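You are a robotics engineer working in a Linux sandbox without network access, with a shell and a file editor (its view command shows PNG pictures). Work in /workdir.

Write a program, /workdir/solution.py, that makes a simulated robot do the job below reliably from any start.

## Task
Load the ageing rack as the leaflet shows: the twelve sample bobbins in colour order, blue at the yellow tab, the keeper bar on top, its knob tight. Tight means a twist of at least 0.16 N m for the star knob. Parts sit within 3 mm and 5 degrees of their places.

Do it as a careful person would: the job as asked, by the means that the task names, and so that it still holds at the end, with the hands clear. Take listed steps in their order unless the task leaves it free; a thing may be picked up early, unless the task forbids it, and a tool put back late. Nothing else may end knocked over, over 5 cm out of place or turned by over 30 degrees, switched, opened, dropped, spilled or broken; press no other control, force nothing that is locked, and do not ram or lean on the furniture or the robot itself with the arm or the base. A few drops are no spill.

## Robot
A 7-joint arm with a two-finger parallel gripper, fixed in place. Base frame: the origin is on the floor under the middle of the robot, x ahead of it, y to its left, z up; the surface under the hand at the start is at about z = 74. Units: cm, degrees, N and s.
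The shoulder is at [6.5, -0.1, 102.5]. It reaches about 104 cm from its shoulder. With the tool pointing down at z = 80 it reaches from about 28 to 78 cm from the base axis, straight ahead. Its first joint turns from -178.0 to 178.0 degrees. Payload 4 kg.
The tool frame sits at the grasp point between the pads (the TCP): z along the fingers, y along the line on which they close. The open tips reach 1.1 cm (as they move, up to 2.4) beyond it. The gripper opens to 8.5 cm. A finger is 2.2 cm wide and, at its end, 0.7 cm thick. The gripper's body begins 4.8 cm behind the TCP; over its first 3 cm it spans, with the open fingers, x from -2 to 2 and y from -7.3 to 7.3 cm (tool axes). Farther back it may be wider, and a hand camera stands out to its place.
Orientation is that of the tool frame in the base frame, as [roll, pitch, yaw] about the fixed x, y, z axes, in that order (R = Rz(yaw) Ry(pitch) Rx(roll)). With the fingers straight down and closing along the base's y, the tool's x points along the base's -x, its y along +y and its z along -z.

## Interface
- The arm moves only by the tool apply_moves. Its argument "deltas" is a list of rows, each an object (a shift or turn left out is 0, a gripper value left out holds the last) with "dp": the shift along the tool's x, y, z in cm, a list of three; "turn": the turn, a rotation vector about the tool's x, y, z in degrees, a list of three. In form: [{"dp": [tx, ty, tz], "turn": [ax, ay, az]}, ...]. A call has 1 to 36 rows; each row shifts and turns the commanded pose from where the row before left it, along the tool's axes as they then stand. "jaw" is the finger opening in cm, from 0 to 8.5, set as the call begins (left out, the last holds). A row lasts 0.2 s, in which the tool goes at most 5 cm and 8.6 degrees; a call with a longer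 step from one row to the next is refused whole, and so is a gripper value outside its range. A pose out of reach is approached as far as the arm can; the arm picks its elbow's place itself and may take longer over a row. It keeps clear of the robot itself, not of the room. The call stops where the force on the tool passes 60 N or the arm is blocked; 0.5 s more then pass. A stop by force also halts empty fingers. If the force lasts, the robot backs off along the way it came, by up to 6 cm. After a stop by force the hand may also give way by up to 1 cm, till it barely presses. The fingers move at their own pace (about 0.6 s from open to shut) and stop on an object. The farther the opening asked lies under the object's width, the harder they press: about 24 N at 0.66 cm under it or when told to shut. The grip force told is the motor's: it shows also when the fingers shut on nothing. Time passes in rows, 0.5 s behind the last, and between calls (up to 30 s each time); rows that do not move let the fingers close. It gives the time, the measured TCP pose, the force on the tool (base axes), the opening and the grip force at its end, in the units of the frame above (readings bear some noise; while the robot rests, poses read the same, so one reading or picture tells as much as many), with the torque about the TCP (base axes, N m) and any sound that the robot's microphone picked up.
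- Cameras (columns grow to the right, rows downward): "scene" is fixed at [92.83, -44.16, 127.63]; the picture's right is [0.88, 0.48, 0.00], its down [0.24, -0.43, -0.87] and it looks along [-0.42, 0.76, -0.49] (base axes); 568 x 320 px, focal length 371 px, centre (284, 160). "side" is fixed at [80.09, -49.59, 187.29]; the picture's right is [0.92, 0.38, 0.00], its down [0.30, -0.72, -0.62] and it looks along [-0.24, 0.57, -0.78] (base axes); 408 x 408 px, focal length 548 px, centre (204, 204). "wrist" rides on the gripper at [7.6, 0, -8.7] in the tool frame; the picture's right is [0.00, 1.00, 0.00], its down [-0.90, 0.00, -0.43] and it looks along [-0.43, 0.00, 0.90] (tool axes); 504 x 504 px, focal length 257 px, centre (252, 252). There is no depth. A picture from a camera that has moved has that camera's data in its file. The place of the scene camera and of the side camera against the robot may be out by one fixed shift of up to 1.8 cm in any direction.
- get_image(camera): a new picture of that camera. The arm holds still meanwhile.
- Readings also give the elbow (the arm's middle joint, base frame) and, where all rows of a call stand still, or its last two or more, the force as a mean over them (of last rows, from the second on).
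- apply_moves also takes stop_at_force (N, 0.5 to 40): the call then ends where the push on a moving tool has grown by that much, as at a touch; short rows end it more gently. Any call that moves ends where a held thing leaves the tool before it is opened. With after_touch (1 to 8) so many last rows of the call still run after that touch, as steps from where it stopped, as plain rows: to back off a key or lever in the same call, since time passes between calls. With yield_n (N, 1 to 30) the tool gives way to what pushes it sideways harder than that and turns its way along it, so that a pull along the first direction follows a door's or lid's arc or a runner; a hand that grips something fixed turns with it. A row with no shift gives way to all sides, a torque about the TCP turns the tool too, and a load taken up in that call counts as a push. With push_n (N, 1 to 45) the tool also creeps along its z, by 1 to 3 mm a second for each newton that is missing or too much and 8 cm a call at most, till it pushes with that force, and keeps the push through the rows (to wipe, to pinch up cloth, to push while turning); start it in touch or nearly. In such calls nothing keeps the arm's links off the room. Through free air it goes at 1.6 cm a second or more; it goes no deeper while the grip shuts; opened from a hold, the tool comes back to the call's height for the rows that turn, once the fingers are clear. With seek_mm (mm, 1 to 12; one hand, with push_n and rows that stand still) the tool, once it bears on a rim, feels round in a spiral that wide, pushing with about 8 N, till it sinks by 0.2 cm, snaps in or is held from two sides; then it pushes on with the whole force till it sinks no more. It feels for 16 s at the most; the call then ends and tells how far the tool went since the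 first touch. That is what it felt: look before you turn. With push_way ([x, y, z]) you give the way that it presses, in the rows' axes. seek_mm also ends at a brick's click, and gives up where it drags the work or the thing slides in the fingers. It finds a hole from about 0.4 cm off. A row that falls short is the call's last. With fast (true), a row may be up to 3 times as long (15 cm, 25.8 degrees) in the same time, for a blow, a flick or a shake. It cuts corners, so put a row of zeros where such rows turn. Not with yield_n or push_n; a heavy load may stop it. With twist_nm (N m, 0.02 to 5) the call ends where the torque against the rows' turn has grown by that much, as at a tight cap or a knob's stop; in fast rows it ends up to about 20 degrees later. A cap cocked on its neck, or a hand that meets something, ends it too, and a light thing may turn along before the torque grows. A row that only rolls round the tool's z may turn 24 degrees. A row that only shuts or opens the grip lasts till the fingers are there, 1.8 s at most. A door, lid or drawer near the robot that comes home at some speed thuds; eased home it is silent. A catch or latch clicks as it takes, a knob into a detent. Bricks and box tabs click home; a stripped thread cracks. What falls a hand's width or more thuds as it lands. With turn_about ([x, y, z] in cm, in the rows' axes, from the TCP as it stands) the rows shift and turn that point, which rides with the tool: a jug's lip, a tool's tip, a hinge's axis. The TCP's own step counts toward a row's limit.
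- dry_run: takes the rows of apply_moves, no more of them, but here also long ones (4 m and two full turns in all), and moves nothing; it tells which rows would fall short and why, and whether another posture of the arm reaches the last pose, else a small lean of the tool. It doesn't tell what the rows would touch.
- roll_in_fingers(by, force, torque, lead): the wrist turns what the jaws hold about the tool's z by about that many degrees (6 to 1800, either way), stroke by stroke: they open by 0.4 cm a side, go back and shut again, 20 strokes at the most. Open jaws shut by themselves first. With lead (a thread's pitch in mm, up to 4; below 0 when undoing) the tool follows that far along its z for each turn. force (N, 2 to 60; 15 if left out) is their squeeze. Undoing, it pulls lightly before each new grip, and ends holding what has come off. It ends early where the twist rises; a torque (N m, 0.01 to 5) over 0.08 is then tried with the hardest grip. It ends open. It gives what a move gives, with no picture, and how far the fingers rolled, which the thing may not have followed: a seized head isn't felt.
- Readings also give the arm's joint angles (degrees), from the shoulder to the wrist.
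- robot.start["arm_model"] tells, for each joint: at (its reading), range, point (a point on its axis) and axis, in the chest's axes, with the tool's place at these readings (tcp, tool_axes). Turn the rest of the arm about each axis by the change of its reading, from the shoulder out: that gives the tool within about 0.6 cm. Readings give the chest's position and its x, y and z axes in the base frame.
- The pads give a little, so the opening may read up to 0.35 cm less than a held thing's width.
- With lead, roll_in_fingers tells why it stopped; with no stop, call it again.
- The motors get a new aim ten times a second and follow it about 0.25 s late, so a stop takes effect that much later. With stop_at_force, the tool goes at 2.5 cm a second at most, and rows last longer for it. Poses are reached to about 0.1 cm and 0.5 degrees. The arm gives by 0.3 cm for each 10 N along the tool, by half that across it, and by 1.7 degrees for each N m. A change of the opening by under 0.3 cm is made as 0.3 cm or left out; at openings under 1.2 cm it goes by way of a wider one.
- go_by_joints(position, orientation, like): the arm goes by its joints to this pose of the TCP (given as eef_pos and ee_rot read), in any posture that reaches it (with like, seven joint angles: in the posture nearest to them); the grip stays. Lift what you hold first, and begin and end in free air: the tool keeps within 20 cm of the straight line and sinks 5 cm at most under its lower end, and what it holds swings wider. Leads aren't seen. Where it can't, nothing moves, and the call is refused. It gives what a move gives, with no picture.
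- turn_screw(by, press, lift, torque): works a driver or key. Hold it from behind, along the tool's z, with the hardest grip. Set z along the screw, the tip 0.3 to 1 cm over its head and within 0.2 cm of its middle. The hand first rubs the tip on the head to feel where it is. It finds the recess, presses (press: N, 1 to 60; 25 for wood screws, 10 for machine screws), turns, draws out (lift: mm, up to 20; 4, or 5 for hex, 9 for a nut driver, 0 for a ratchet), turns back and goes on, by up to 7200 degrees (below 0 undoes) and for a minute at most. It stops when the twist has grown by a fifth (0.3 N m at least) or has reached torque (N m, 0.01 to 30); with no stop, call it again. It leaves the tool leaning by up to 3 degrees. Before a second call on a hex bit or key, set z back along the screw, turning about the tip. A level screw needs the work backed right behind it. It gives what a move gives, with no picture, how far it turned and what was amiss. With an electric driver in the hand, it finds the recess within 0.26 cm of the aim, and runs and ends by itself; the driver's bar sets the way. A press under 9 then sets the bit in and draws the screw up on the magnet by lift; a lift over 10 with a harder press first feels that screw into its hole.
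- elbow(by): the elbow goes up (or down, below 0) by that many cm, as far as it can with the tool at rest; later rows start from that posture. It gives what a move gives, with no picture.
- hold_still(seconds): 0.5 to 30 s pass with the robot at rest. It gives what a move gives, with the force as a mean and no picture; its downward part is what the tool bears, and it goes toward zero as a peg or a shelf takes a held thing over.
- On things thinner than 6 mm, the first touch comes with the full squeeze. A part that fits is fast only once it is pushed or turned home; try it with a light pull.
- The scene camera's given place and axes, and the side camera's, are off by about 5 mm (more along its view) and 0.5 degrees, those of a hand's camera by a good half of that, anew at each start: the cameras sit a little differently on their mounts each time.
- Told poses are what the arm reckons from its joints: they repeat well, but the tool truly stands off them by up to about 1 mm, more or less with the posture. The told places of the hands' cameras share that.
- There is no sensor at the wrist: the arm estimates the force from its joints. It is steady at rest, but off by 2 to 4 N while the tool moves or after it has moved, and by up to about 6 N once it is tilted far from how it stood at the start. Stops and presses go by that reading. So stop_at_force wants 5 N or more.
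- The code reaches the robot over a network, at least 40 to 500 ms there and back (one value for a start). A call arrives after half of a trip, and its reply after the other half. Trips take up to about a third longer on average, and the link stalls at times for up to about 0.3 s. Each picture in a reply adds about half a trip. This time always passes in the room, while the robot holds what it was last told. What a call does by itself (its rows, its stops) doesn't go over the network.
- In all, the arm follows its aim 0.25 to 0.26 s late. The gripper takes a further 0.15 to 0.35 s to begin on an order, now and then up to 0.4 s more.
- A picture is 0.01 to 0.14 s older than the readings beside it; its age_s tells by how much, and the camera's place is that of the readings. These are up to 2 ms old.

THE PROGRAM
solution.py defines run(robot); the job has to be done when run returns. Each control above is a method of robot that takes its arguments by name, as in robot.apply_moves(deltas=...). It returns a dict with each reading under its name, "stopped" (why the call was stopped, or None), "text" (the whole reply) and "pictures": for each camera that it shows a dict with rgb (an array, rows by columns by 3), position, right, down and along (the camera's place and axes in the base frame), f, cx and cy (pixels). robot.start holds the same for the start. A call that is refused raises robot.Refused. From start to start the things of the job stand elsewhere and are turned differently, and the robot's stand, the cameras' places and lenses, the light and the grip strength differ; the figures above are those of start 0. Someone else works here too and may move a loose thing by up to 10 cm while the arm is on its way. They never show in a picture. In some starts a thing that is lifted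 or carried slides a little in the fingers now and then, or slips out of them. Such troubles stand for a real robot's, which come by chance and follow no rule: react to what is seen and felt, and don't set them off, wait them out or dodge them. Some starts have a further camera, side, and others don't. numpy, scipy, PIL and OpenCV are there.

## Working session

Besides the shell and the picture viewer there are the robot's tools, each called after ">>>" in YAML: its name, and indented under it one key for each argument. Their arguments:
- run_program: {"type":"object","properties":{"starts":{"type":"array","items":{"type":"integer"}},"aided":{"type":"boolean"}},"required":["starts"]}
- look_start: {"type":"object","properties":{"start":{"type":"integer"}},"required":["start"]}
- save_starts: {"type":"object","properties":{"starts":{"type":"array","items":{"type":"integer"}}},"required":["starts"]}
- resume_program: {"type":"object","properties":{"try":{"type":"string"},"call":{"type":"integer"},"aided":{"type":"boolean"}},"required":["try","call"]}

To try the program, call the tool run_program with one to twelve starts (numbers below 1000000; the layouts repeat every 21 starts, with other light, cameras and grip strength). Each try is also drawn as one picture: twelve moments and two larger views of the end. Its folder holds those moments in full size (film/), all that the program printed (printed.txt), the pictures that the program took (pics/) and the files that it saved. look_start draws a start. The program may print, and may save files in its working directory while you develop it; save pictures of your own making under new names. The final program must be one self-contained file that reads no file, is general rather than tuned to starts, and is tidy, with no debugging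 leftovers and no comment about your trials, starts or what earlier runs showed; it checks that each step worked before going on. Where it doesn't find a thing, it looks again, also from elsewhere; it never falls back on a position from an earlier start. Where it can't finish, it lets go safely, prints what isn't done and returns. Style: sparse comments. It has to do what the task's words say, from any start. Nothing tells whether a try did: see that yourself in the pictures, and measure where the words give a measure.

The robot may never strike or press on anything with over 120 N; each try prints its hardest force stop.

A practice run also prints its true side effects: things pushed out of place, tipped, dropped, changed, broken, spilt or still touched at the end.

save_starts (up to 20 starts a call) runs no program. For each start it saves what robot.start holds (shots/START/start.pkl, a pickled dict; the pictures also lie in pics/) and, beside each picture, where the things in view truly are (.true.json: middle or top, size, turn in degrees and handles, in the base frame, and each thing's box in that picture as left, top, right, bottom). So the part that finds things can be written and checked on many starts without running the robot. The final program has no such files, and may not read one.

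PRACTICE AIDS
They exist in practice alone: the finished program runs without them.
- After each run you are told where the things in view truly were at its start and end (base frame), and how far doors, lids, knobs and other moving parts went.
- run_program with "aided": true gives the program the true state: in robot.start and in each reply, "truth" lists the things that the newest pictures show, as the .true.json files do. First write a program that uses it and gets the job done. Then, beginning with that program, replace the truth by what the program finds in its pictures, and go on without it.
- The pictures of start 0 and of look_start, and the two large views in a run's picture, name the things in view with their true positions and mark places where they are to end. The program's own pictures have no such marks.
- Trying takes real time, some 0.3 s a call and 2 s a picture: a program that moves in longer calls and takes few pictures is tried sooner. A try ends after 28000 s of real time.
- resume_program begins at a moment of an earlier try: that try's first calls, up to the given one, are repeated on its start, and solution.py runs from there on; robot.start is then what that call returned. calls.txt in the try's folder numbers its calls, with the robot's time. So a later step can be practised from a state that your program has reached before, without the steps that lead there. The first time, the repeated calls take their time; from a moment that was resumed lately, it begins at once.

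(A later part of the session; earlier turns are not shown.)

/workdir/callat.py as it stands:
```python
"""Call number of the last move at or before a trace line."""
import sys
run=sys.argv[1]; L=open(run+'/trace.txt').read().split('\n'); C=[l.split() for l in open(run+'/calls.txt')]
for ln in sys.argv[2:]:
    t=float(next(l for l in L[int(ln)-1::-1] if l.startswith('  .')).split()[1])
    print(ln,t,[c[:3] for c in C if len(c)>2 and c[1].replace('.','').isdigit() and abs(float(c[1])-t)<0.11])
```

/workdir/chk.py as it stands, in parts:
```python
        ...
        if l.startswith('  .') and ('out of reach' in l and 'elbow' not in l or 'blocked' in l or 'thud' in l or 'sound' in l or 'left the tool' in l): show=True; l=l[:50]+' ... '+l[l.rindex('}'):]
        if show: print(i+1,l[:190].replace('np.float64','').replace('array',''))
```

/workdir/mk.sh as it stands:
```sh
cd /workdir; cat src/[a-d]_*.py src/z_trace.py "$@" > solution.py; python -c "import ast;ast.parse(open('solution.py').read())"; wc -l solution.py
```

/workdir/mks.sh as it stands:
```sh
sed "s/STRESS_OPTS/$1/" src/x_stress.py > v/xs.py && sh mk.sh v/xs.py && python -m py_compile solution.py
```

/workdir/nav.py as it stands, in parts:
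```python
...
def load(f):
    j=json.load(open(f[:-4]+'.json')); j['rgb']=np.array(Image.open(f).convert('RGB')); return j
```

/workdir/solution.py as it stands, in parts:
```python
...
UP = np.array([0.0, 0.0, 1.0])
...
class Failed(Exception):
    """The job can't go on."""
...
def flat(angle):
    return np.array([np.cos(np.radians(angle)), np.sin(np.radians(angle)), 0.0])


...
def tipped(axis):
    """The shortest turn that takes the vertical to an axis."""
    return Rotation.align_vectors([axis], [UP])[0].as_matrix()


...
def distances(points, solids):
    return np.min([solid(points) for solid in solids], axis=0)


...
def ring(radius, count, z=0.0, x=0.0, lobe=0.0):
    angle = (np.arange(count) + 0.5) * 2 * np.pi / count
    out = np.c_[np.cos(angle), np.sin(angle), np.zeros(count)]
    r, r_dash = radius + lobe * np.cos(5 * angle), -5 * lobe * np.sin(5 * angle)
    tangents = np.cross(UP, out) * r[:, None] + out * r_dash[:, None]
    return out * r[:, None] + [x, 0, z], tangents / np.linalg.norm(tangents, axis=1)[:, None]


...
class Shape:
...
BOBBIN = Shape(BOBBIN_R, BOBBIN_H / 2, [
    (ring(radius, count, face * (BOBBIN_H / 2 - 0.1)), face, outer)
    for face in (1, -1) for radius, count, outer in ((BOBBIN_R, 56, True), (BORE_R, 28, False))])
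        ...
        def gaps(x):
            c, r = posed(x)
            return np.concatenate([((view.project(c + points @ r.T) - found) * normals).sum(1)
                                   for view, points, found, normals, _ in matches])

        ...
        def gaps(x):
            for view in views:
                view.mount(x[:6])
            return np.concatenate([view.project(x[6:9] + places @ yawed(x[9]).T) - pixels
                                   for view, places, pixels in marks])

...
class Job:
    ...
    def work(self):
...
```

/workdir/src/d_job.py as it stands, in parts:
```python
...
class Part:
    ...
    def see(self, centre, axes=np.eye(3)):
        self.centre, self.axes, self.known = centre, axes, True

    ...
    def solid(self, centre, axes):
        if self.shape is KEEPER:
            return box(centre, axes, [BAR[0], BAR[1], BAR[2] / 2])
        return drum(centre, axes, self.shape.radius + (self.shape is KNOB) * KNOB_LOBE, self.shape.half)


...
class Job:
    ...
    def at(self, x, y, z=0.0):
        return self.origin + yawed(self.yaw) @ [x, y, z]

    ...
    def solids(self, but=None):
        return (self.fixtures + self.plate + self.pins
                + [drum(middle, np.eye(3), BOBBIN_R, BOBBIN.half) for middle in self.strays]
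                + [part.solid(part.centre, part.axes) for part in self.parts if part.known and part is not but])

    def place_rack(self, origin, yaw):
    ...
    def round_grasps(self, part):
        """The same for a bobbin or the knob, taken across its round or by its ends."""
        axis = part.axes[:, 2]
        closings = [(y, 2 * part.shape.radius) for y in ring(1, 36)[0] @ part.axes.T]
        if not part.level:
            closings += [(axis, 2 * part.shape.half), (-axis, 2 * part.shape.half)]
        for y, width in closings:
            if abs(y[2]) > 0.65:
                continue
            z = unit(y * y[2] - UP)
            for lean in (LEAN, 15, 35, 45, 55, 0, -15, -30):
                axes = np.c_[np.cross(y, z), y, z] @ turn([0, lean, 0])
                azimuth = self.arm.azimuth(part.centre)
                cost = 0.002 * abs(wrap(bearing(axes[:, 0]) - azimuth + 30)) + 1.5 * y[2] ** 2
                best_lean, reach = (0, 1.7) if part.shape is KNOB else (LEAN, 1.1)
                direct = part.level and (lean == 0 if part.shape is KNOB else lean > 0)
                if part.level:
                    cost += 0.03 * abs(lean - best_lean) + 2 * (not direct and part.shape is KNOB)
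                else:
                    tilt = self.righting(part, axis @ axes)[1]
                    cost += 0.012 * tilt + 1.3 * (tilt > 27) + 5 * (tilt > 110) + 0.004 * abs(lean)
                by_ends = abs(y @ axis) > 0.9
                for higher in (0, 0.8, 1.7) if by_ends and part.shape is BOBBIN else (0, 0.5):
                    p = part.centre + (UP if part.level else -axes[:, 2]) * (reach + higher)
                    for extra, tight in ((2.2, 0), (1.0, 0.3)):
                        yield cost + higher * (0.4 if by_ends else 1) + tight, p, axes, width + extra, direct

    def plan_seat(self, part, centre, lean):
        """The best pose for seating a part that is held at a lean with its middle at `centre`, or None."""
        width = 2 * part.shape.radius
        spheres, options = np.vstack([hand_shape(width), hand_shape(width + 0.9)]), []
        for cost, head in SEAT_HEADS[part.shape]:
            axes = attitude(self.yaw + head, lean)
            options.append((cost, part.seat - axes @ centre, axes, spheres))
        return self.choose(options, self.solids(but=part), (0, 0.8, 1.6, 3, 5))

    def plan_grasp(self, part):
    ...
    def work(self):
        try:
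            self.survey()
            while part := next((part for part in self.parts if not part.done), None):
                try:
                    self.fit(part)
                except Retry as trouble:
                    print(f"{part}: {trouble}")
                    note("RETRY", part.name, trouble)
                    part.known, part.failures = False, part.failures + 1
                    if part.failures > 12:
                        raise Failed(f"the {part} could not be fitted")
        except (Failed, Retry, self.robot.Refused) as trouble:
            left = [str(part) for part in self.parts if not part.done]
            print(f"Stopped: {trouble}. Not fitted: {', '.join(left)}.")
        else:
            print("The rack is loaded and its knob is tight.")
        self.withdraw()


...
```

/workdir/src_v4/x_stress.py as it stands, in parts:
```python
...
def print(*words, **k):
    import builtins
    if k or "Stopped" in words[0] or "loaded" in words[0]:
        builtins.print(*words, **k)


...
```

```bash
cd /workdir && python - <<'E'
import cv2,glob,numpy as np
fs=sorted(glob.glob('runs/034_start63/film/*.png')); a,b=[cv2.imread(f).astype(np.float32) for f in (fs[0],fs[-1])]
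old=sorted(glob.glob('runs/032_start63/film/*.png')); c=cv2.imread(old[-1]).astype(np.float32)
for name,im in (('new',b),('old',c)):
    print(name,'card',np.round(cv2.phaseCorrelate(a[135:180,285:345].mean(2),im[135:180,285:345].mean(2))[0],2))
E
n=$(grep -n "^grasp green" runs/034_start63/trace.txt | head -1 | cut -d: -f1); sed -n "$n,$((n+22))p" runs/034_start63/trace.txt | sed 's/np.float64//g; s/ {(25.*//' | cut -c1-210; python chk.py runs/034_start21 | tail -8
```

```text
new card [-0.01  0.5 ]
old card [-0.33  0.38]
grasp green ((14.27, -0.7), array([55., 55., -0.])) ((1.6), (5.4, False))
travel (1.18, 3.59, 19.0, None)
  . 104.5 [41.92 38.17 95.15] hl [-15.  25.   0.] err [-0.04 -0.06  0.08] [0.  0.1 0. ] q [ 60  29  -1  92  30  56 -92] F [-0.8, 0.5, 1.3] w 5.33 0.0 {}
  . 109.3 [90.75 16.46 85.83] hl [55. 55. -0.] err [ 0.   -0.16  0.13] [ 0.2 -0.  -0.3] q [-17  88 -83  33  40  48  57] F [0.1, 1.0, 2.9] w 5.33 0.0 {'jaw': 5.4}
  bobbin green -9.0 [14.] 0.07
  . 110.5 [90.7  16.58 81.19] hl [55. 55. -0.] err [ 0.06 -0.04  0.11] [ 0.  -0.2 -0.2] q [-16  92 -82  32  39  46  60] F [1.2, 0.4, 3.5] w 5.33 0.0 {}
  bobbin green -9.0 [14.] 0.03
  . 113.0 [90.62 16.48 77.22] hl [55. 55.  0.] err [ 0.07 -0.07  0.09] [ 0.2 -0.2 -0.1] q [-16  96 -83  31  38  45  64] F [0.2, 2.2, 2.5] w 5.33 0.0 {'stop_at_force': 8}
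  . 114.7 [90.62 16.48 77.22] hl [55. 55.  0.] err [ 0.08 -0.14  0.13] [-0.  -0.2 -0.2] q [-16  95 -82  31  38  45  64] F [-0.5, 0.9, 3.3] w 4.25 36.1 {'jaw': 0.0}
RETRY green it has to be set down first
SET DOWN green
travel (0.57, 1.42, 11.0, None)
  . 117.4 [90.62 16.48 90.8 ] hl [55. 55.  0.] err [-0.02 -0.06  0.13] [-0.1 -0.1 -0.1] q [-16  84 -82  32  38  52  55] F [0.0, 1.1, 3.5] w 4.25 35.5 {}
  . 121.6 [63.13 13.27 82.35] hl [103.  55.   0.] err [ 0.06 -0.03  0.05] [ 0.1 -0.  -0.1] q [-34  92 -88  58  36  79  86] F [2.4, -0.4, 1.8] w 4.25 36.0 {}
  . 124.4 [63.13 13.27 77.05] hl [103.  55.   0.] err [ 0.02 -0.03  0.32] [ 0.1  0.  -0.1] q [-34  96 -85  57  37  77  90] F [2.2, -0.5, 3.7] w 4.25 36.2 {'stop_at_force': 7}
  . 126.0 [63.13 13.27 77.05] hl [103.  55.   0.] err [ 0.02 -0.02  0.32] [ 0.   0.  -0.1] q [-34  96 -85  57  37  77  90] F [2.5, -0.4, -0.2] w 5.11 0.1 {'jaw': 5.15}
  . 127.4 [63.13 13.27 85.05] hl [103.  55.   0.] err [0.   0.   0.09] [-0.1 -0.1 -0.2] q [-34  89 -87  59  33  79  85] F [0.7, -0.9, 1.1] w 5.11 0.1 {}
travel (0.51, 6.13, 5.0, None)
  . 131.3 [23.99 29.55 90.35] hl [45.  9. -0.] err [0.05 0.02 0.01] [-0.1  0.1  0.1] q [ 21  18 -49 124  27  39 -42] F [-1.3, 1.0, 1.6] w 8.51 0.0 {'jaw': 8.5}
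travel (0.76, 12.16, 5.0, None)
  . 133.1 [34.6  26.02 90.35] hl [45.  9. -0.] err [0.08 0.01 0.  ] [ 0.  -0.1 -0.2] q [  6  23 -47 118  27  40 -24] F [-0.6, -0.2, -0.8] w 8.51 0.1 {'jaw': 8.5}
travel (0.76, 12.24, 5.0, None)
  . 134.9 [39.15 16.42 89.59] hl [45. 17. -0.] err [0.   0.05 0.03] [ 0.  -0.3 -0.1] q [-23  20 -54 128  26  25  -4] F [0.2, 0.5, 1.5] w 8.51 0.0 {'jaw': 8.5}
== runs/034_start21
32 rack [45.2  29.74 75.19] -45.02 [-0.23  0.08  0.27 -0.19 -0.15  0.01] 102
88 grasp green ((15.91, -0.89), ([55., 55., -0.])) ((1.6), (5.4, False)) 
97 RETRY green it has to be set down first
98 SET DOWN green
```

```bash
cd /workdir && python - <<'E'
import cv2,glob,numpy as np
fs=sorted(glob.glob('runs/034_start63/film/*.png')); a,b=[cv2.imread(f).astype(np.float32) for f in (fs[0],fs[-1])]
c=cv2.imread(sorted(glob.glob('runs/032_start63/film/*.png'))[-1]).astype(np.float32)
for name,im in (('same picture',a),('new',b),('old',c)):
    print(name,np.round(cv2.phaseCorrelate(a[135:180,285:345].mean(2),im[135:180,285:345].mean(2))[0],2))
E
sh mks.sh 'SEED = 5'
```

```text
same picture [0.  0.5]
new [-0.01  0.5 ]
old [-0.33  0.38]
1685 solution.py
```

>>> run_program:
  starts: [7,12,19]
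  aided: true

```text
start 7: the program ran to its end; ended at 2273 s after 1174 calls; force stops 0; side effects: none; picture: runs/035_start7/film.png
truly, at the start (base frame, cm): blue sample bobbin middle [66.2, 14.5, 75.8], turned 168.0 degrees; orange sample bobbin middle [39.1, 62.4, 75.8], turned -152.0 degrees; green sample bobbin middle [79.1, 8.5, 75.8], turned 118.0 degrees; brown sample bobbin middle [25.7, 61.6, 75.8], turned 113.0 degrees; grey sample bobbin middle [65.0, -2.6, 75.8], turned 165.0 degrees; white sample bobbin middle [26.3, 46.7, 75.8], turned -39.0 degrees; red sample bobbin middle [32.5, 67.0, 75.8], turned 175.0 degrees; black sample bobbin middle [69.8, 6.5, 75.8], turned 149.0 degrees; yellow sample bobbin middle [76.9, 17.6, 75.8], turned -86.0 degrees; purple sample bobbin middle [35.5, 54.0, 75.8], turned 36.0 degrees; pink sample bobbin middle [59.5, 9.7, 75.8], turned -16.0 degrees; teal sample bobbin middle [9.5, 50.1, 75.8], turned 159.0 degrees; keeper bar middle [36.2, 24.7, 75.6], turned -46.0 degrees; star knob middle [55.8, 2.1, 75.0], turned -167.0 degrees
truly, at the end (base frame, cm): blue sample bobbin middle [41.5, 45.7, 77.0], turned 133.0 degrees; orange sample bobbin middle [45.4, 41.8, 77.0], turned -16.0 degrees; green sample bobbin middle [49.4, 37.8, 77.0], turned 179.0 degrees; brown sample bobbin middle [53.4, 33.8, 77.0], turned -10.0 degrees; grey sample bobbin middle [57.3, 29.9, 77.0], turned 165.0 degrees; white sample bobbin middle [61.3, 25.9, 77.0], turned -11.0 degrees; red sample bobbin middle [36.3, 40.6, 77.0], turned 44.0 degrees; black sample bobbin middle [40.3, 36.7, 77.0], turned -10.0 degrees; yellow sample bobbin middle [44.2, 32.7, 77.0], turned -6.0 degrees; purple sample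 bobbin middle [48.2, 28.8, 77.0], turned -109.0 degrees; pink sample bobbin middle [52.2, 24.8, 77.0], turned 118.0 degrees; teal sample bobbin middle [56.2, 20.8, 77.0], turned 6.0 degrees; keeper bar middle [48.8, 33.3, 79.2], turned 135.0 degrees; star knob middle [48.8, 33.2, 80.6], turned 34.0 degrees; ageing rack middle [48.1, 33.9, 77.2], turned -45.0 degrees; leaflet middle [63.9, 62.7, 87.3], turned -44.0 degrees
The rack is loaded and its knob is tight.

start 12: the program ran to its end; ended at 2397 s after 1273 calls; force stops 0; side effects: none; picture: runs/035_start12/film.png
truly, at the start (base frame, cm): blue sample bobbin middle [71.6, 10.5, 75.8], turned -29.0 degrees; orange sample bobbin middle [42.3, 46.6, 75.8], turned -153.0 degrees; green sample bobbin middle [87.1, 7.6, 75.8], turned 34.0 degrees; brown sample bobbin middle [21.2, 52.6, 75.8], turned -40.0 degrees; grey sample bobbin middle [73.8, -6.4, 75.8], turned -113.0 degrees; white sample bobbin middle [23.8, 35.6, 75.8], turned -97.0 degrees; red sample bobbin middle [32.2, 64.3, 75.8], turned 153.0 degrees; black sample bobbin middle [79.7, 3.4, 75.8], turned 45.0 degrees; yellow sample bobbin middle [78.8, 13.6, 75.8], turned -134.0 degrees; purple sample bobbin middle [33.8, 43.0, 75.8], turned -3.0 degrees; pink sample bobbin middle [69.9, 1.1, 75.8], turned -148.0 degrees; teal sample bobbin middle [18.8, 43.4, 75.8], turned -61.0 degrees; keeper bar middle [43.1, 16.9, 75.6], turned -41.0 degrees; star knob middle [56.2, 0.6, 75.0], turned -146.0 degrees; ageing rack middle [55.1, 26.9, 77.2], turned -45.0 degrees; leaflet middle [64.2, 52.2, 87.3], turned -47.0 degrees
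truly, at the end (base frame, cm): blue sample bobbin middle [48.6, 38.5, 77.0], turned -61.0 degrees; orange sample bobbin middle [52.6, 34.7, 77.0], turned 141.0 degrees; green sample bobbin middle [56.5, 30.7, 77.0], turned -28.0 degrees; brown sample bobbin middle [60.5, 26.7, 77.0], turned -47.0 degrees; grey sample bobbin middle [64.5, 22.8, 77.0], turned -133.0 degrees; white sample bobbin middle [68.4, 18.8, 77.0], turned 59.0 degrees; red sample bobbin middle [43.5, 33.5, 77.0], turned 43.0 degrees; black sample bobbin middle [47.5, 29.5, 77.0], turned -99.0 degrees; yellow sample bobbin middle [51.4, 25.6, 77.0], turned 150.0 degrees; purple sample bobbin middle [55.4, 21.6, 77.0], turned -97.0 degrees; pink sample bobbin middle [59.3, 17.7, 77.0], turned -168.0 degrees; teal sample bobbin middle [63.3, 13.7, 77.0], turned 88.0 degrees; keeper bar middle [56.0, 26.1, 79.2], turned -45.0 degrees; star knob middle [56.0, 26.1, 80.6], turned 113.0 degrees; ageing rack middle [55.3, 26.8, 77.2], turned -45.0 degrees; leaflet middle [64.2, 52.2, 87.3], turned -47.0 degrees
The rack is loaded and its knob is tight.

start 19: the program ran to its end; ended at 575 s after 308 calls; force stops 0; side effects: none; picture: runs/035_start19/film.png
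truly, at the start (base frame, cm): blue sample bobbin middle [71.4, 3.3, 75.8], turned 131.0 degrees; orange sample bobbin middle [52.0, 40.6, 75.8], turned 79.0 degrees; green sample bobbin middle [90.1, -2.4, 75.8], turned -75.0 degrees; brown sample bobbin middle [31.4, 42.4, 75.8], turned -140.0 degrees; grey sample bobbin middle [71.0, -20.0, 75.8], turned 81.0 degrees; white sample bobbin middle [25.0, 27.6, 75.8], turned -102.0 degrees; red sample bobbin middle [39.8, 55.1, 75.8], turned 13.0 degrees; black sample bobbin middle [78.6, -10.4, 75.8], turned 40.0 degrees; yellow sample bobbin middle [77.9, -0.2, 75.8], turned -167.0 degrees; purple sample bobbin middle [44.6, 44.8, 75.8], turned 174.0 degrees; pink sample bobbin middle [66.9, -8.0, 75.8], turned -134.0 degrees; teal sample bobbin middle [25.2, 49.0, 75.8], turned 96.0 degrees; keeper bar middle [42.8, 10.3, 75.6], turned -45.0 degrees; star knob middle [59.9, -3.2, 75.0], turned -125.0 degrees; ageing rack middle [55.2, 19.8, 77.2], turned -45.0 degrees
truly, at the end (base frame, cm): blue sample bobbin middle [71.8, 3.1, 76.1], turned -28.0 degrees; orange sample bobbin middle [52.0, 40.6, 75.8], turned 79.0 degrees; green sample bobbin middle [90.1, -2.4, 75.8], turned -75.0 degrees; brown sample bobbin middle [31.4, 42.4, 75.8], turned -140.0 degrees; grey sample bobbin middle [71.0, -20.0, 75.8], turned 81.0 degrees; white sample bobbin middle [25.0, 27.6, 75.8], turned -102.0 degrees; red sample bobbin middle [39.8, 55.1, 75.8], turned 13.0 degrees; black sample bobbin middle [78.6, -10.4, 75.8], turned 40.0 degrees; yellow sample bobbin middle [77.9, -0.2, 75.8], turned -167.0 degrees; purple sample bobbin middle [44.6, 44.8, 75.8], turned 174.0 degrees; pink sample bobbin middle [66.9,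 -8.0, 75.8], turned -134.0 degrees; teal sample bobbin middle [25.2, 49.0, 75.8], turned 96.0 degrees; keeper bar middle [42.8, 10.3, 75.6], turned -45.0 degrees; star knob middle [59.9, -3.2, 75.0], turned -125.0 degrees; colour card middle [91.8, 19.7, 85.5], turned -45.0 degrees; ageing rack middle [56.1, 20.2, 77.2], turned -42.0 degrees
Stopped: the blue bobbin could not be fitted. Not fitted: blue bobbin, orange bobbin, green bobbin, brown bobbin, grey bobbin, white bobbin, red bobbin, black bobbin, yellow bobbin, purple bobbin, pink bobbin, teal bobbin, keeper bar, knob.
```

```bash
cd /workdir && python chk.py runs/035_start19 | cut -c1-170 | head -110
```

```text
== runs/035_start19
32 rack [55.94 19.15 75.17] -45.07 [-0.2   0.02 -0.6  -0.03 -0.05  0.2 ] 71
64 DROP at [68.1  7.6 86.8] 2 15
67 RETRY blue it slipped out of the fingers
87 search blue 1.81 [65.6  8.9 77.5] [-0.52  0.85  0.06]
88   -> [14.03 -0.38  2.32] 86.4
89   truth [14.1 -0.4  2.2] 90
90 grasp blue ((9.88, -0.34), ([-60., -30.,  -4.])) ((1.38), (6.6000000000000005, False)) 
96 RETRY blue a finger met something
118 search blue 1.8 [65.6  8.9 77.5] [-0.52  0.85  0.05]
119   -> [14.08 -0.41  2.3 ] 87.2
120   truth [14.1 -0.4  2.2] 90
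121 grasp blue ((10.63, -0.43), ([-68.,  54.,  12.])) ((0.63), (6.6000000000000005, False)) 
128 RETRY blue a finger met something
138 INSPECT [ 0.24  0.04 -0.04] 0.49 29
151 search blue 1.81 [65.8  8.9 77.4] [-0.52  0.85  0.05]
152   -> [14.05 -0.54  2.27] 87.2
153   truth [14.1 -0.6  2.2] 90
154 grasp blue ((10.27, -0.46), ([117., -30.,  -8.])) ((0.95), (6.6000000000000005, False)) 
160 RETRY blue a finger met something
182 search blue 1.81 [65.8  9.  77.4] [-0.53  0.85  0.05]
183   -> [14.04 -0.52  2.25] 87.2
184   truth [14.1 -0.6  2.2] 90
185 grasp blue ((10.85, -0.43), ([-43.,  43., -20.])) ((1.1), (5.4, False)) 
192 RETRY blue a finger met something
215 search blue 1.82 [65.8  9.  77.4] [-0.52  0.85  0.05]
216   -> [14.06 -0.51  2.26] 87.2
217   truth [14.1 -0.6  2.2] 90
218 grasp blue ((11.37, -0.37), ([-59., -15.,  -3.])) ((1.54), (6.6000000000000005, False)) 
224 RETRY blue a finger met something
246 search blue 1.81 [65.9  9.  77.4] [-0.53  0.85  0.05]
247   -> [14.06 -0.48  2.27] 87.2
248   truth [14.  -0.5  2.2] 90
249 grasp blue ((11.59, -0.36), ([121.,  15.,   4.])) ((1.54), (6.6000000000000005, False)) 
255 RETRY blue a finger met something
277 search blue 1.8 [65.9  9.  77.4] [-0.53  0.85  0.05]
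278   -> [14.06 -0.48  2.27] 87.3
279   truth [14.  -0.5  2.2] 90
280 grasp blue ((11.74, -0.53), ([136., -27.,  26.])) ((0.88), (5.4, False)) 
286 RETRY blue a finger met something
308 search blue 1.85 [65.9  9.  77.5] [-0.52  0.85  0.05]
309   -> [14.04 -0.47  2.29] 87.3
310   truth [14.  -0.5  2.2] 90
311 grasp blue ((11.49, -0.58), ([-45., -26.,  30.])) ((0.85), (6.6000000000000005, False)) 
317 RETRY blue a finger met something
326 INSPECT [ 0.31  0.18 -0.02] 1.17 28
339 search blue 1.82 [66.3  9.3 77.4] [-0.54  0.84  0.04]
340   -> [14.05 -0.63  2.25] 87.5
341   truth [14.  -0.7  2.2] 90
342 grasp blue ((11.5, -0.5), ([130.,  45., -10.])) ((0.77), (6.6000000000000005, False)) 
348 RETRY blue a finger met something
370 search blue 1.77 [66.3  9.3 77.5] [-0.54  0.84  0.05]
371   -> [14.02 -0.59  2.28] 87.2
372   truth [14.  -0.6  2.2] 90
373 grasp blue ((12.21, -0.41), ([-48.,  34., -14.])) ((1.28), (5.4, False)) 
380 RETRY blue a finger met something
403 search blue 1.82 [66.3  9.3 77.4] [-0.54  0.84  0.05]
404   -> [14.03 -0.59  2.28] 87.1
405   truth [14.  -0.6  2.2] 90
406 grasp blue ((12.32, -0.51), ([118., -30., -10.])) ((0.94), (6.6000000000000005, False)) 
414 RETRY blue the fingers missed it
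423 INSPECT [ 0.34  0.17 -0.01] 1.04 24
436 search blue 1.77 [66.5  9.4 77.4] [-0.57  0.82  0.05]
437   -> [13.93 -0.96  2.19] 87.3
438   truth [14.  -1.   2.1] 90
439 grasp blue ((10.78, 0.03), ([31., 55.,  5.])) ((1.6), (5.800000000000001, False)) 
446 RETRY blue it has to be set down first
447 SET DOWN blue
```

View /workdir/runs/035_start19/film.png

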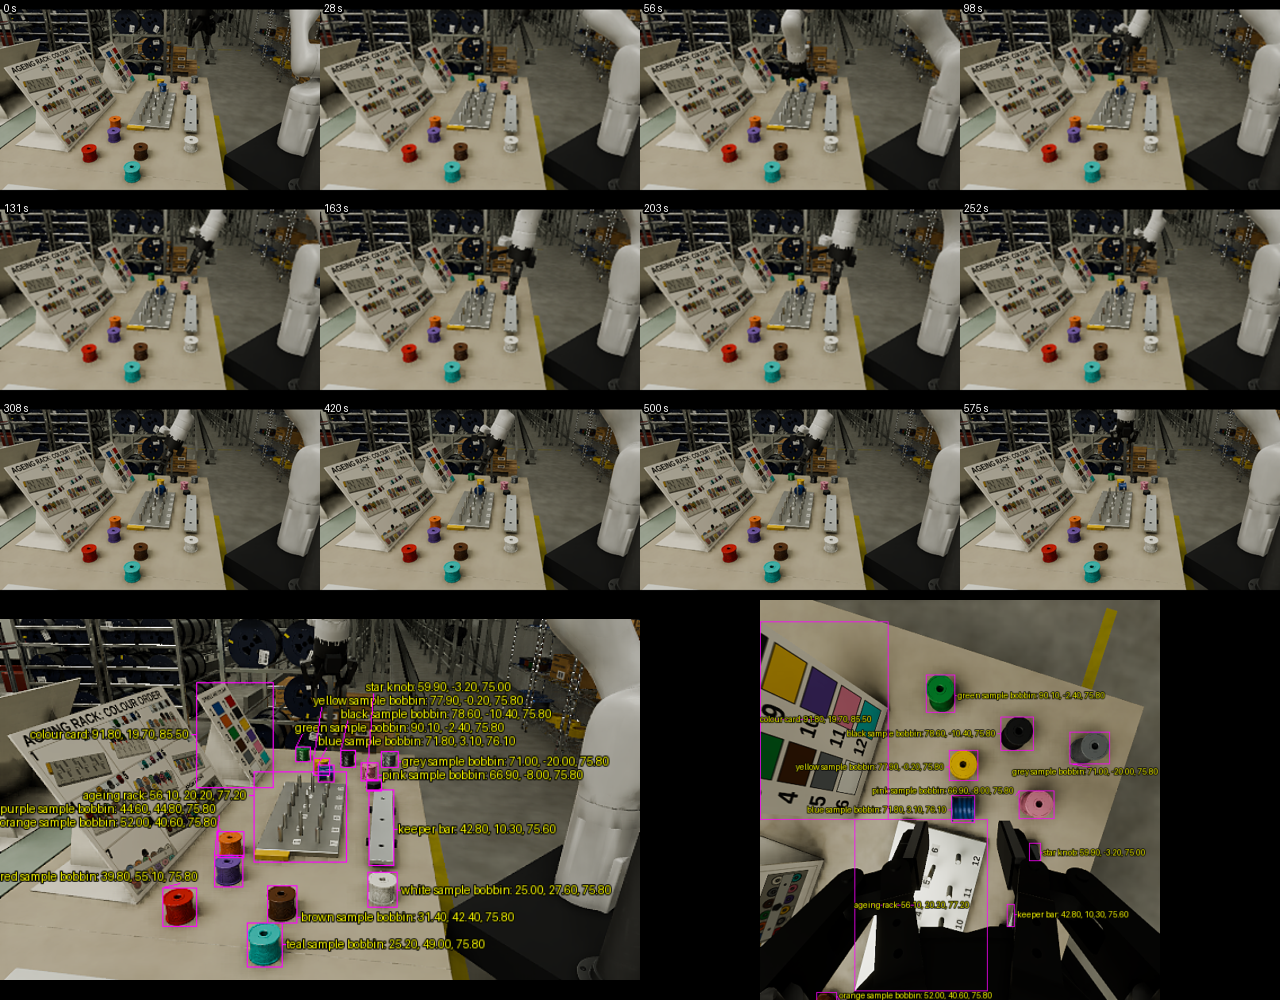

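```bash
cd /workdir && cat > t_mc.py <<'E'
import pickle,numpy as np,types,ast,sys,time
import solution as S
s=pickle.load(open('shots/0/start.pkl','rb'))
job=S.Job(types.SimpleNamespace(start=s)); job.place_rack(np.array([55.94,19.15,75.17]),-45.07)
rng=np.random.default_rng(1); gaps=[]; t=time.time()
def trial(n,x,y,a):
    for k,p in enumerate(job.parts[:12]):
        p.known=False
        if k<n: p.see(p.seat)
    g=job.parts[n]; c=job.at(x,y,2.2); ax=S.tipped(S.flat(job.yaw+a))
    pts=c+np.vstack([S.ring(r,24,z)[0] for r,z in ((2.2,1.8),(2.2,-1.8),(1.95,0),(1.95,.9),(1.95,-.9),(1.2,1.8),(1.2,-1.8),(.1,1.8),(.1,-1.8))])@ax.T
    tips=np.array([job.at(x,y,z) for x,y,_ in S.SPINDLES for z in (1,2.2,3.3)]+[job.at(x,0,z) for x in (-11.2,0,11.2) for z in (1,2.2,3.3)])
    if S.distances(pts,job.solids()).min()<-0.02 or g.solid(c,ax)(tips).min()<0.3: return None
    g.see(c,ax); job.plan_grasp(g); return job.chosen[0][1]
print('case',trial(0,14.1,-0.4,-13),job.chosen)
bad=[]
while len(gaps)<70:
    q=(int(rng.integers(12)),rng.uniform(-17,17),rng.uniform(-7.5,7.5),rng.uniform(0,180)); r=trial(*q)
    if r is not None:
        gaps.append(r)
        if r<0: bad.append((np.round(q,1).tolist(),r))
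g=np.array(gaps); print('gap<0:',(g<0).sum(),'gap<-0.15:',(g<-0.15).sum(),'gap<0.15:',(g<0.15).sum(),'of',len(g),round(time.time()-t),'s'); print(bad)
E
sh mk.sh && python t_mc.py && python - <<'E'
d=open('src/d_job.py').read()
old=d[d.index("                by_ends = abs(y @ axis) > 0.9\n"):d.index("    def plan_seat")]
new='''                back = UP if part.level else -axes[:, 2]
                shifts = [(0, 0 * back), (0.5, 0.5 * back)]
                if part.shape is BOBBIN and abs(y @ axis) > 0.9:
                    shifts[1:] = [(0.3, 0.8 * back), (0.7, 1.7 * back)]
                elif part.shape is BOBBIN and not part.level:
                    shifts += [(1.2, 2.0 * axis), (1.2, -2.0 * axis)]
                for (more, shift), (tight, extra) in itertools.product(shifts, ((0, 2.2), (0.3, 1.0))):
                    yield cost + more + tight, part.centre + back * reach + shift, axes, width + extra, direct

'''
d=d.replace(old,new)
d=d.replace('taken across its round or by its ends."""','taken across its round, by its ends or by one flange."""')
d=d.replace("if part.failures > 12:","if part.failures > 24:")
open('src/d_job.py','w').write(d)
E
sh mk.sh && python t_mc.py
```

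```text
1631 solution.py
case -0.5 ((10.43, -0.5), array([-56., -30.,   4.]))
gap<0: 4 gap<-0.15: 4 gap<0.15: 5 of 70 34 s
[([3.0, 1.3, 5.8, 132.0], -0.23), ([4.0, -4.9, -1.2, 66.5], -0.2), ([3.0, 8.3, 0.5, 175.5], -0.35), ([10.0, -10.9, -6.9, 138.3], -0.51)]
1634 solution.py
case 0.0 ((7.36, 0.0), array([120., -30.,  -4.]))
gap<0: 2 gap<-0.15: 1 gap<0.15: 3 of 70 41 s
[([4.0, -4.9, -1.2, 66.5], -0.2), ([10.0, -10.9, -6.9, 138.3], -0.06)]
```

```bash
cd /workdir && python callat.py runs/035_start19 67 && python mkr.py runs/035_start19 0 'DROPS = {}' && cat >> solution.py <<'E'


class Short(ResumeJob):
    def fit(self, part):
        if part.name == "orange":
            raise Failed("enough")
        super().fit(part)


def run(robot):
    Short(robot).work()
E
python -m py_compile solution.py
```

```text
67 77.9 [['41', '77.9', 's']]
1708 solution.py
```

>>> resume_program:
  try: "035_start19"
  call: 41
  aided: true

```text
start 19: the program ran to its end; ended at 252 s after 96 calls; force stops 0; side effects: none; picture: runs/036_start19/film.png
truly, at the start (base frame, cm): blue sample bobbin middle [71.4, 3.3, 75.8], turned 131.0 degrees; orange sample bobbin middle [52.0, 40.6, 75.8], turned 79.0 degrees; green sample bobbin middle [90.1, -2.4, 75.8], turned -75.0 degrees; brown sample bobbin middle [31.4, 42.4, 75.8], turned -140.0 degrees; grey sample bobbin middle [71.0, -20.0, 75.8], turned 81.0 degrees; white sample bobbin middle [25.0, 27.6, 75.8], turned -102.0 degrees; red sample bobbin middle [39.8, 55.1, 75.8], turned 13.0 degrees; black sample bobbin middle [78.6, -10.4, 75.8], turned 40.0 degrees; yellow sample bobbin middle [77.9, -0.2, 75.8], turned -167.0 degrees; purple sample bobbin middle [44.6, 44.8, 75.8], turned 174.0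 degrees; pink sample bobbin middle [66.9, -8.0, 75.8], turned -134.0 degrees; teal sample bobbin middle [25.2, 49.0, 75.8], turned 96.0 degrees; keeper bar middle [42.8, 10.3, 75.6], turned -45.0 degrees; star knob middle [59.9, -3.2, 75.0], turned -125.0 degrees; ageing rack middle [55.2, 19.8, 77.2], turned -45.0 degrees
truly, at the end (base frame, cm): blue sample bobbin middle [48.5, 31.6, 77.0], turned -100.0 degrees; orange sample bobbin middle [52.0, 40.6, 75.8], turned 79.0 degrees; green sample bobbin middle [90.1, -2.4, 75.8], turned -75.0 degrees; brown sample bobbin middle [31.4, 42.4, 75.8], turned -140.0 degrees; grey sample bobbin middle [71.0, -20.0, 75.8], turned 81.0 degrees; white sample bobbin middle [25.0, 27.6, 75.8], turned -102.0 degrees; red sample bobbin middle [39.8, 55.1, 75.8], turned 13.0 degrees; black sample bobbin middle [78.6, -10.4, 75.8], turned 40.0 degrees; yellow sample bobbin middle [77.9, -0.2, 75.8], turned -167.0 degrees; purple sample bobbin middle [44.6, 44.8, 75.8], turned 174.0 degrees; pink sample bobbin middle [66.9, -8.0, 75.8], turned -134.0 degrees; teal sample bobbin middle [25.2, 49.0, 75.8], turned 96.0 degrees; keeper bar middle [42.8, 10.3, 75.6], turned -45.0 degrees; star knob middle [59.9, -3.2, 75.0], turned -125.0 degrees; ageing rack middle [55.2, 19.8, 77.2], turned -45.0 degrees; leaflet middle [67.7, 50.5, 87.3], turned -48.0 degrees
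Stopped: enough. Not fitted: orange bobbin, green bobbin, brown bobbin, grey bobbin, white bobbin, red bobbin, black bobbin, yellow bobbin, purple bobbin, pink bobbin, teal bobbin, keeper bar, knob.
```

```bash
cd /workdir && python chk.py runs/036_start19 | cut -c1-150; for s in 7 12; do echo "== $s"; grep "^RETRY" runs/035_start$s/trace.txt | cut -d' ' -f3- | sed 's/^bar //' | sort | uniq -c; grep -c UNTANGLE runs/035_start$s/trace.txt; done; sh mks.sh 'SEED = 9'
```

```text
== runs/036_start19
17 rack [55.94 19.15 75.17] -45.07 [-0.2   0.02 -0.6  -0.03 -0.05  0.2 ] 99
38 search blue 1.84 [65.7  8.9 77.2] [-0.53  0.85  0.08]
39   -> [14.13 -0.37  2.06] 85.4
40   truth [14.1 -0.4  2.2] 90
41 grasp blue ((7.44, -0.04), ([-59., -15.,  -4.])) ((0.9), (6.6000000000000005, False)) 
47 RETRY blue a finger met something
69 search blue 1.77 [65.6  8.9 77.5] [-0.52  0.86  0.04]
70   -> [14.07 -0.4   2.3 ] 87.5
71   truth [14.1 -0.4  2.2] 90
72 grasp blue ((7.37, 0.0), ([117., -30.,  -8.])) ((1.04), (5.4, False)) 
79 RETRY blue it has to be set down first
80 SET DOWN blue
== 7
      2 a finger met something
     10 it has to be set down first
      1 it is no longer there
     18 it slipped out of the fingers
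      1 the arm was held up
2
== 12
     18 it has to be set down first
     16 it slipped out of the fingers
0
1688 solution.py
```

>>> run_program:
  starts: [19,3]
  aided: true

```text
start 19: the program ran to its end; ended at 1851 s after 926 calls; force stops 0; side effects: none; picture: runs/037_start19/film.png
truly, at the start (base frame, cm): blue sample bobbin middle [71.4, 3.3, 75.8], turned 131.0 degrees; orange sample bobbin middle [52.0, 40.6, 75.8], turned 79.0 degrees; green sample bobbin middle [90.1, -2.4, 75.8], turned -75.0 degrees; brown sample bobbin middle [31.4, 42.4, 75.8], turned -140.0 degrees; grey sample bobbin middle [71.0, -20.0, 75.8], turned 81.0 degrees; white sample bobbin middle [25.0, 27.6, 75.8], turned -102.0 degrees; red sample bobbin middle [39.8, 55.1, 75.8], turned 13.0 degrees; black sample bobbin middle [78.6, -10.4, 75.8], turned 40.0 degrees; yellow sample bobbin middle [77.9, -0.2, 75.8], turned -167.0 degrees; purple sample bobbin middle [44.6, 44.8, 75.8], turned 174.0 degrees; pink sample bobbin middle [66.9, -8.0, 75.8], turned -134.0 degrees; teal sample bobbin middle [25.2, 49.0, 75.8], turned 96.0 degrees; keeper bar middle [42.8, 10.3, 75.6], turned -45.0 degrees; star knob middle [59.9, -3.2, 75.0], turned -125.0 degrees; ageing rack middle [55.2, 19.8, 77.2], turned -45.0 degrees
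truly, at the end (base frame, cm): blue sample bobbin middle [48.7, 31.6, 77.0], turned 29.0 degrees; orange sample bobbin middle [52.7, 27.6, 77.0], turned -58.0 degrees; green sample bobbin middle [56.6, 23.6, 77.0], turned -99.0 degrees; brown sample bobbin middle [60.6, 19.7, 77.0], turned 12.0 degrees; grey sample bobbin middle [64.5, 15.7, 77.0], turned 135.0 degrees; white sample bobbin middle [68.5, 11.7, 77.0], turned -64.0 degrees; red sample bobbin middle [43.6, 26.4, 77.0], turned -39.0 degrees; black sample bobbin middle [47.6, 22.5, 77.0], turned -38.0 degrees; yellow sample bobbin middle [51.5, 18.5, 77.0], turned 118.0 degrees; purple sample bobbin middle [55.4, 14.6, 77.0], turned 113.0 degrees; pink sample bobbin middle [59.5, 10.6, 77.0], turned 27.0 degrees; teal sample bobbin middle [63.4, 6.7, 77.0], turned 6.0 degrees; keeper bar middle [56.0, 19.0, 79.2], turned -45.0 degrees; star knob middle [56.0, 19.1, 80.6], turned -99.0 degrees; ageing rack middle [55.3, 19.8, 77.2], turned -45.0 degrees; leaflet middle [67.7, 50.5, 87.3], turned -48.0 degrees
The rack is loaded and its knob is tight.

start 3: the program ran to its end; ended at 2805 s after 1058 calls; force stops 0; side effects: none; picture: runs/037_start3/film.png
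truly, at the start (base frame, cm): blue sample bobbin middle [72.6, 7.2, 75.8], turned -127.0 degrees; orange sample bobbin middle [39.0, 51.6, 75.8], turned -113.0 degrees; green sample bobbin middle [83.2, 12.1, 75.8], turned -147.0 degrees; brown sample bobbin middle [27.3, 54.6, 75.8], turned -146.0 degrees; grey sample bobbin middle [68.9, 14.9, 75.8], turned -123.0 degrees; white sample bobbin middle [21.8, 35.7, 75.8], turned 100.0 degrees; red sample bobbin middle [26.3, 64.4, 75.8], turned 163.0 degrees; black sample bobbin middle [76.5, -4.2, 75.8], turned -114.0 degrees; yellow sample bobbin middle [76.1, 19.5, 75.8], turned -55.0 degrees; purple sample bobbin middle [28.5, 43.5, 75.8], turned -8.0 degrees; pink sample bobbin middle [62.2, 7.5, 75.8], turned -107.0 degrees; teal sample bobbin middle [19.4, 48.2, 75.8], turned -48.0 degrees; keeper bar middle [39.1, 21.5, 75.6], turned -49.0 degrees; star knob middle [53.9, 1.7, 75.0], turned -113.0 degrees; ageing rack middle [51.6, 30.4, 77.2], turned -45.0 degrees
truly, at the end (base frame, cm): blue sample bobbin middle [41.9, 38.3, 77.0], turned -163.0 degrees; orange sample bobbin middle [46.5, 35.2, 77.0], turned -143.0 degrees; green sample bobbin middle [51.2, 32.1, 77.0], turned -39.0 degrees; brown sample bobbin middle [55.9, 29.0, 77.0], turned -13.0 degrees; grey sample bobbin middle [60.5, 25.9, 77.0], turned -131.0 degrees; white sample bobbin middle [65.2, 22.9, 77.0], turned -53.0 degrees; red sample bobbin middle [37.9, 32.3, 77.0], turned -54.0 degrees; black sample bobbin middle [42.6, 29.2, 77.0], turned 43.0 degrees; yellow sample bobbin middle [47.3, 26.1, 77.0], turned 58.0 degrees; purple sample bobbin middle [51.9, 23.0, 77.0], turned -92.0 degrees; pink sample bobbin middle [56.6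, 19.9, 77.0], turned -62.0 degrees; teal sample bobbin middle [61.2, 16.8, 77.0], turned 176.0 degrees; keeper bar middle [51.6, 27.6, 79.2], turned -34.0 degrees; star knob middle [51.5, 27.6, 80.6], turned 20.0 degrees; ageing rack middle [50.7, 28.1, 77.2], turned -34.0 degrees; leaflet middle [66.4, 59.5, 87.3], turned -48.0 degrees
The rack is loaded and its knob is tight.
```

```bash
cd /workdir && python final.py && python chk.py runs/037_start3 > v/c3.txt; grep -n "INSPECT" v/c3.txt | cut -c1-90; python - <<'E'
import re
L=open('/workdir/v/c3.txt').read().split('\n')
big=[i for i,l in enumerate(L) if 'INSPECT' in l and abs(float(l.split(']')[1].split()[0]))>2]
for i in big[:3]:
    print('--'); print('\n'.join(x[:150] for x in L[max(i-12,0):i+2]))
E
```

```text
1594 lines; long: [] ['            cost += 1.5 * sum(np.trace(axes.T @ other) > 2.85 for other in tried)']
104:1116 INSPECT [-0.28 -0.28  0.02] -1.15 11
130:1289 INSPECT [0.16 0.37 0.07] 9.98 8
135:1339 INSPECT [-1.14 -3.12  0.04] -0.93 4
136:1348 INSPECT [-1.15 -3.07  0.11] -0.65 8
145:1406 INSPECT [0.35 0.9  0.03] 3.78 9
--
1199   -> [ 10.4  -10.36  -0.26] 0.0
1200   truth [ 10.4 -10.5  -0.1] 0
1213 DROP at [52.3 29.4 86.6] 5 7
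1216 RETRY knob it slipped out of the fingers
1234 search knob 1.48 [52.3 29.5 81.1] [ 0.01 -0.08  1.  ]
1235   -> [-0.05 -0.    6.11] 0.0
1236   truth [-0.1 -0.1  6.3] 0
1248 RETRY knob it would not come off its stud
1266 search knob 1.53 [52.3 29.4 81.1] [-0.03 -0.09  1.  ]
1267   -> [-0.04 -0.07  6.11] 0.0
1268   truth [-0.1 -0.1  6.3] 0
1280 RETRY knob it would not come off its stud
1289 INSPECT [0.16 0.37 0.07] 9.98 8
1316 search knob 1.58 [52.4 29.8 81.1] [-0.08 -0.09  0.99]
--
1318   truth [-0.1 -0.2  6.3] 0
1330 RETRY knob it would not come off its stud
1339 INSPECT [-1.14 -3.12  0.04] -0.93 4
1348 INSPECT [-1.15 -3.07  0.11] -0.65 8
1366 search knob 1.4 [51.3 26.7 81.1] [0.02 0.07 1.  ]
1367   -> [-0.04 -0.05  6.13] 0.0
1368   truth [-0.1 -0.1  6.3] 0
1381   . 2511.3 [51.31 26.69 84.98] hl [53.  0. -0.] er ... } out of reach, approached as far as the arm can: row 6 (row 6: joint 6, 7 at its end (1 i
1382 RETRY knob the arm was held up
1383 SET DOWN knob
1384 UNTANGLE [   1.   90. -116.   83.   93.  116.  175.]
1385   . 2513.1 [51.3  27.11 93.88] hl [-101.    0.   - ... } out of reach, approached as far as the arm can: row 4 (row 4: joint 6, 7 at its end (1 i
1406 INSPECT [0.35 0.9  0.03] 3.78 9
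1415 search knob 1.8 [70.1 10.1 74.8] [ 0.04 -0.11  0.99]
```

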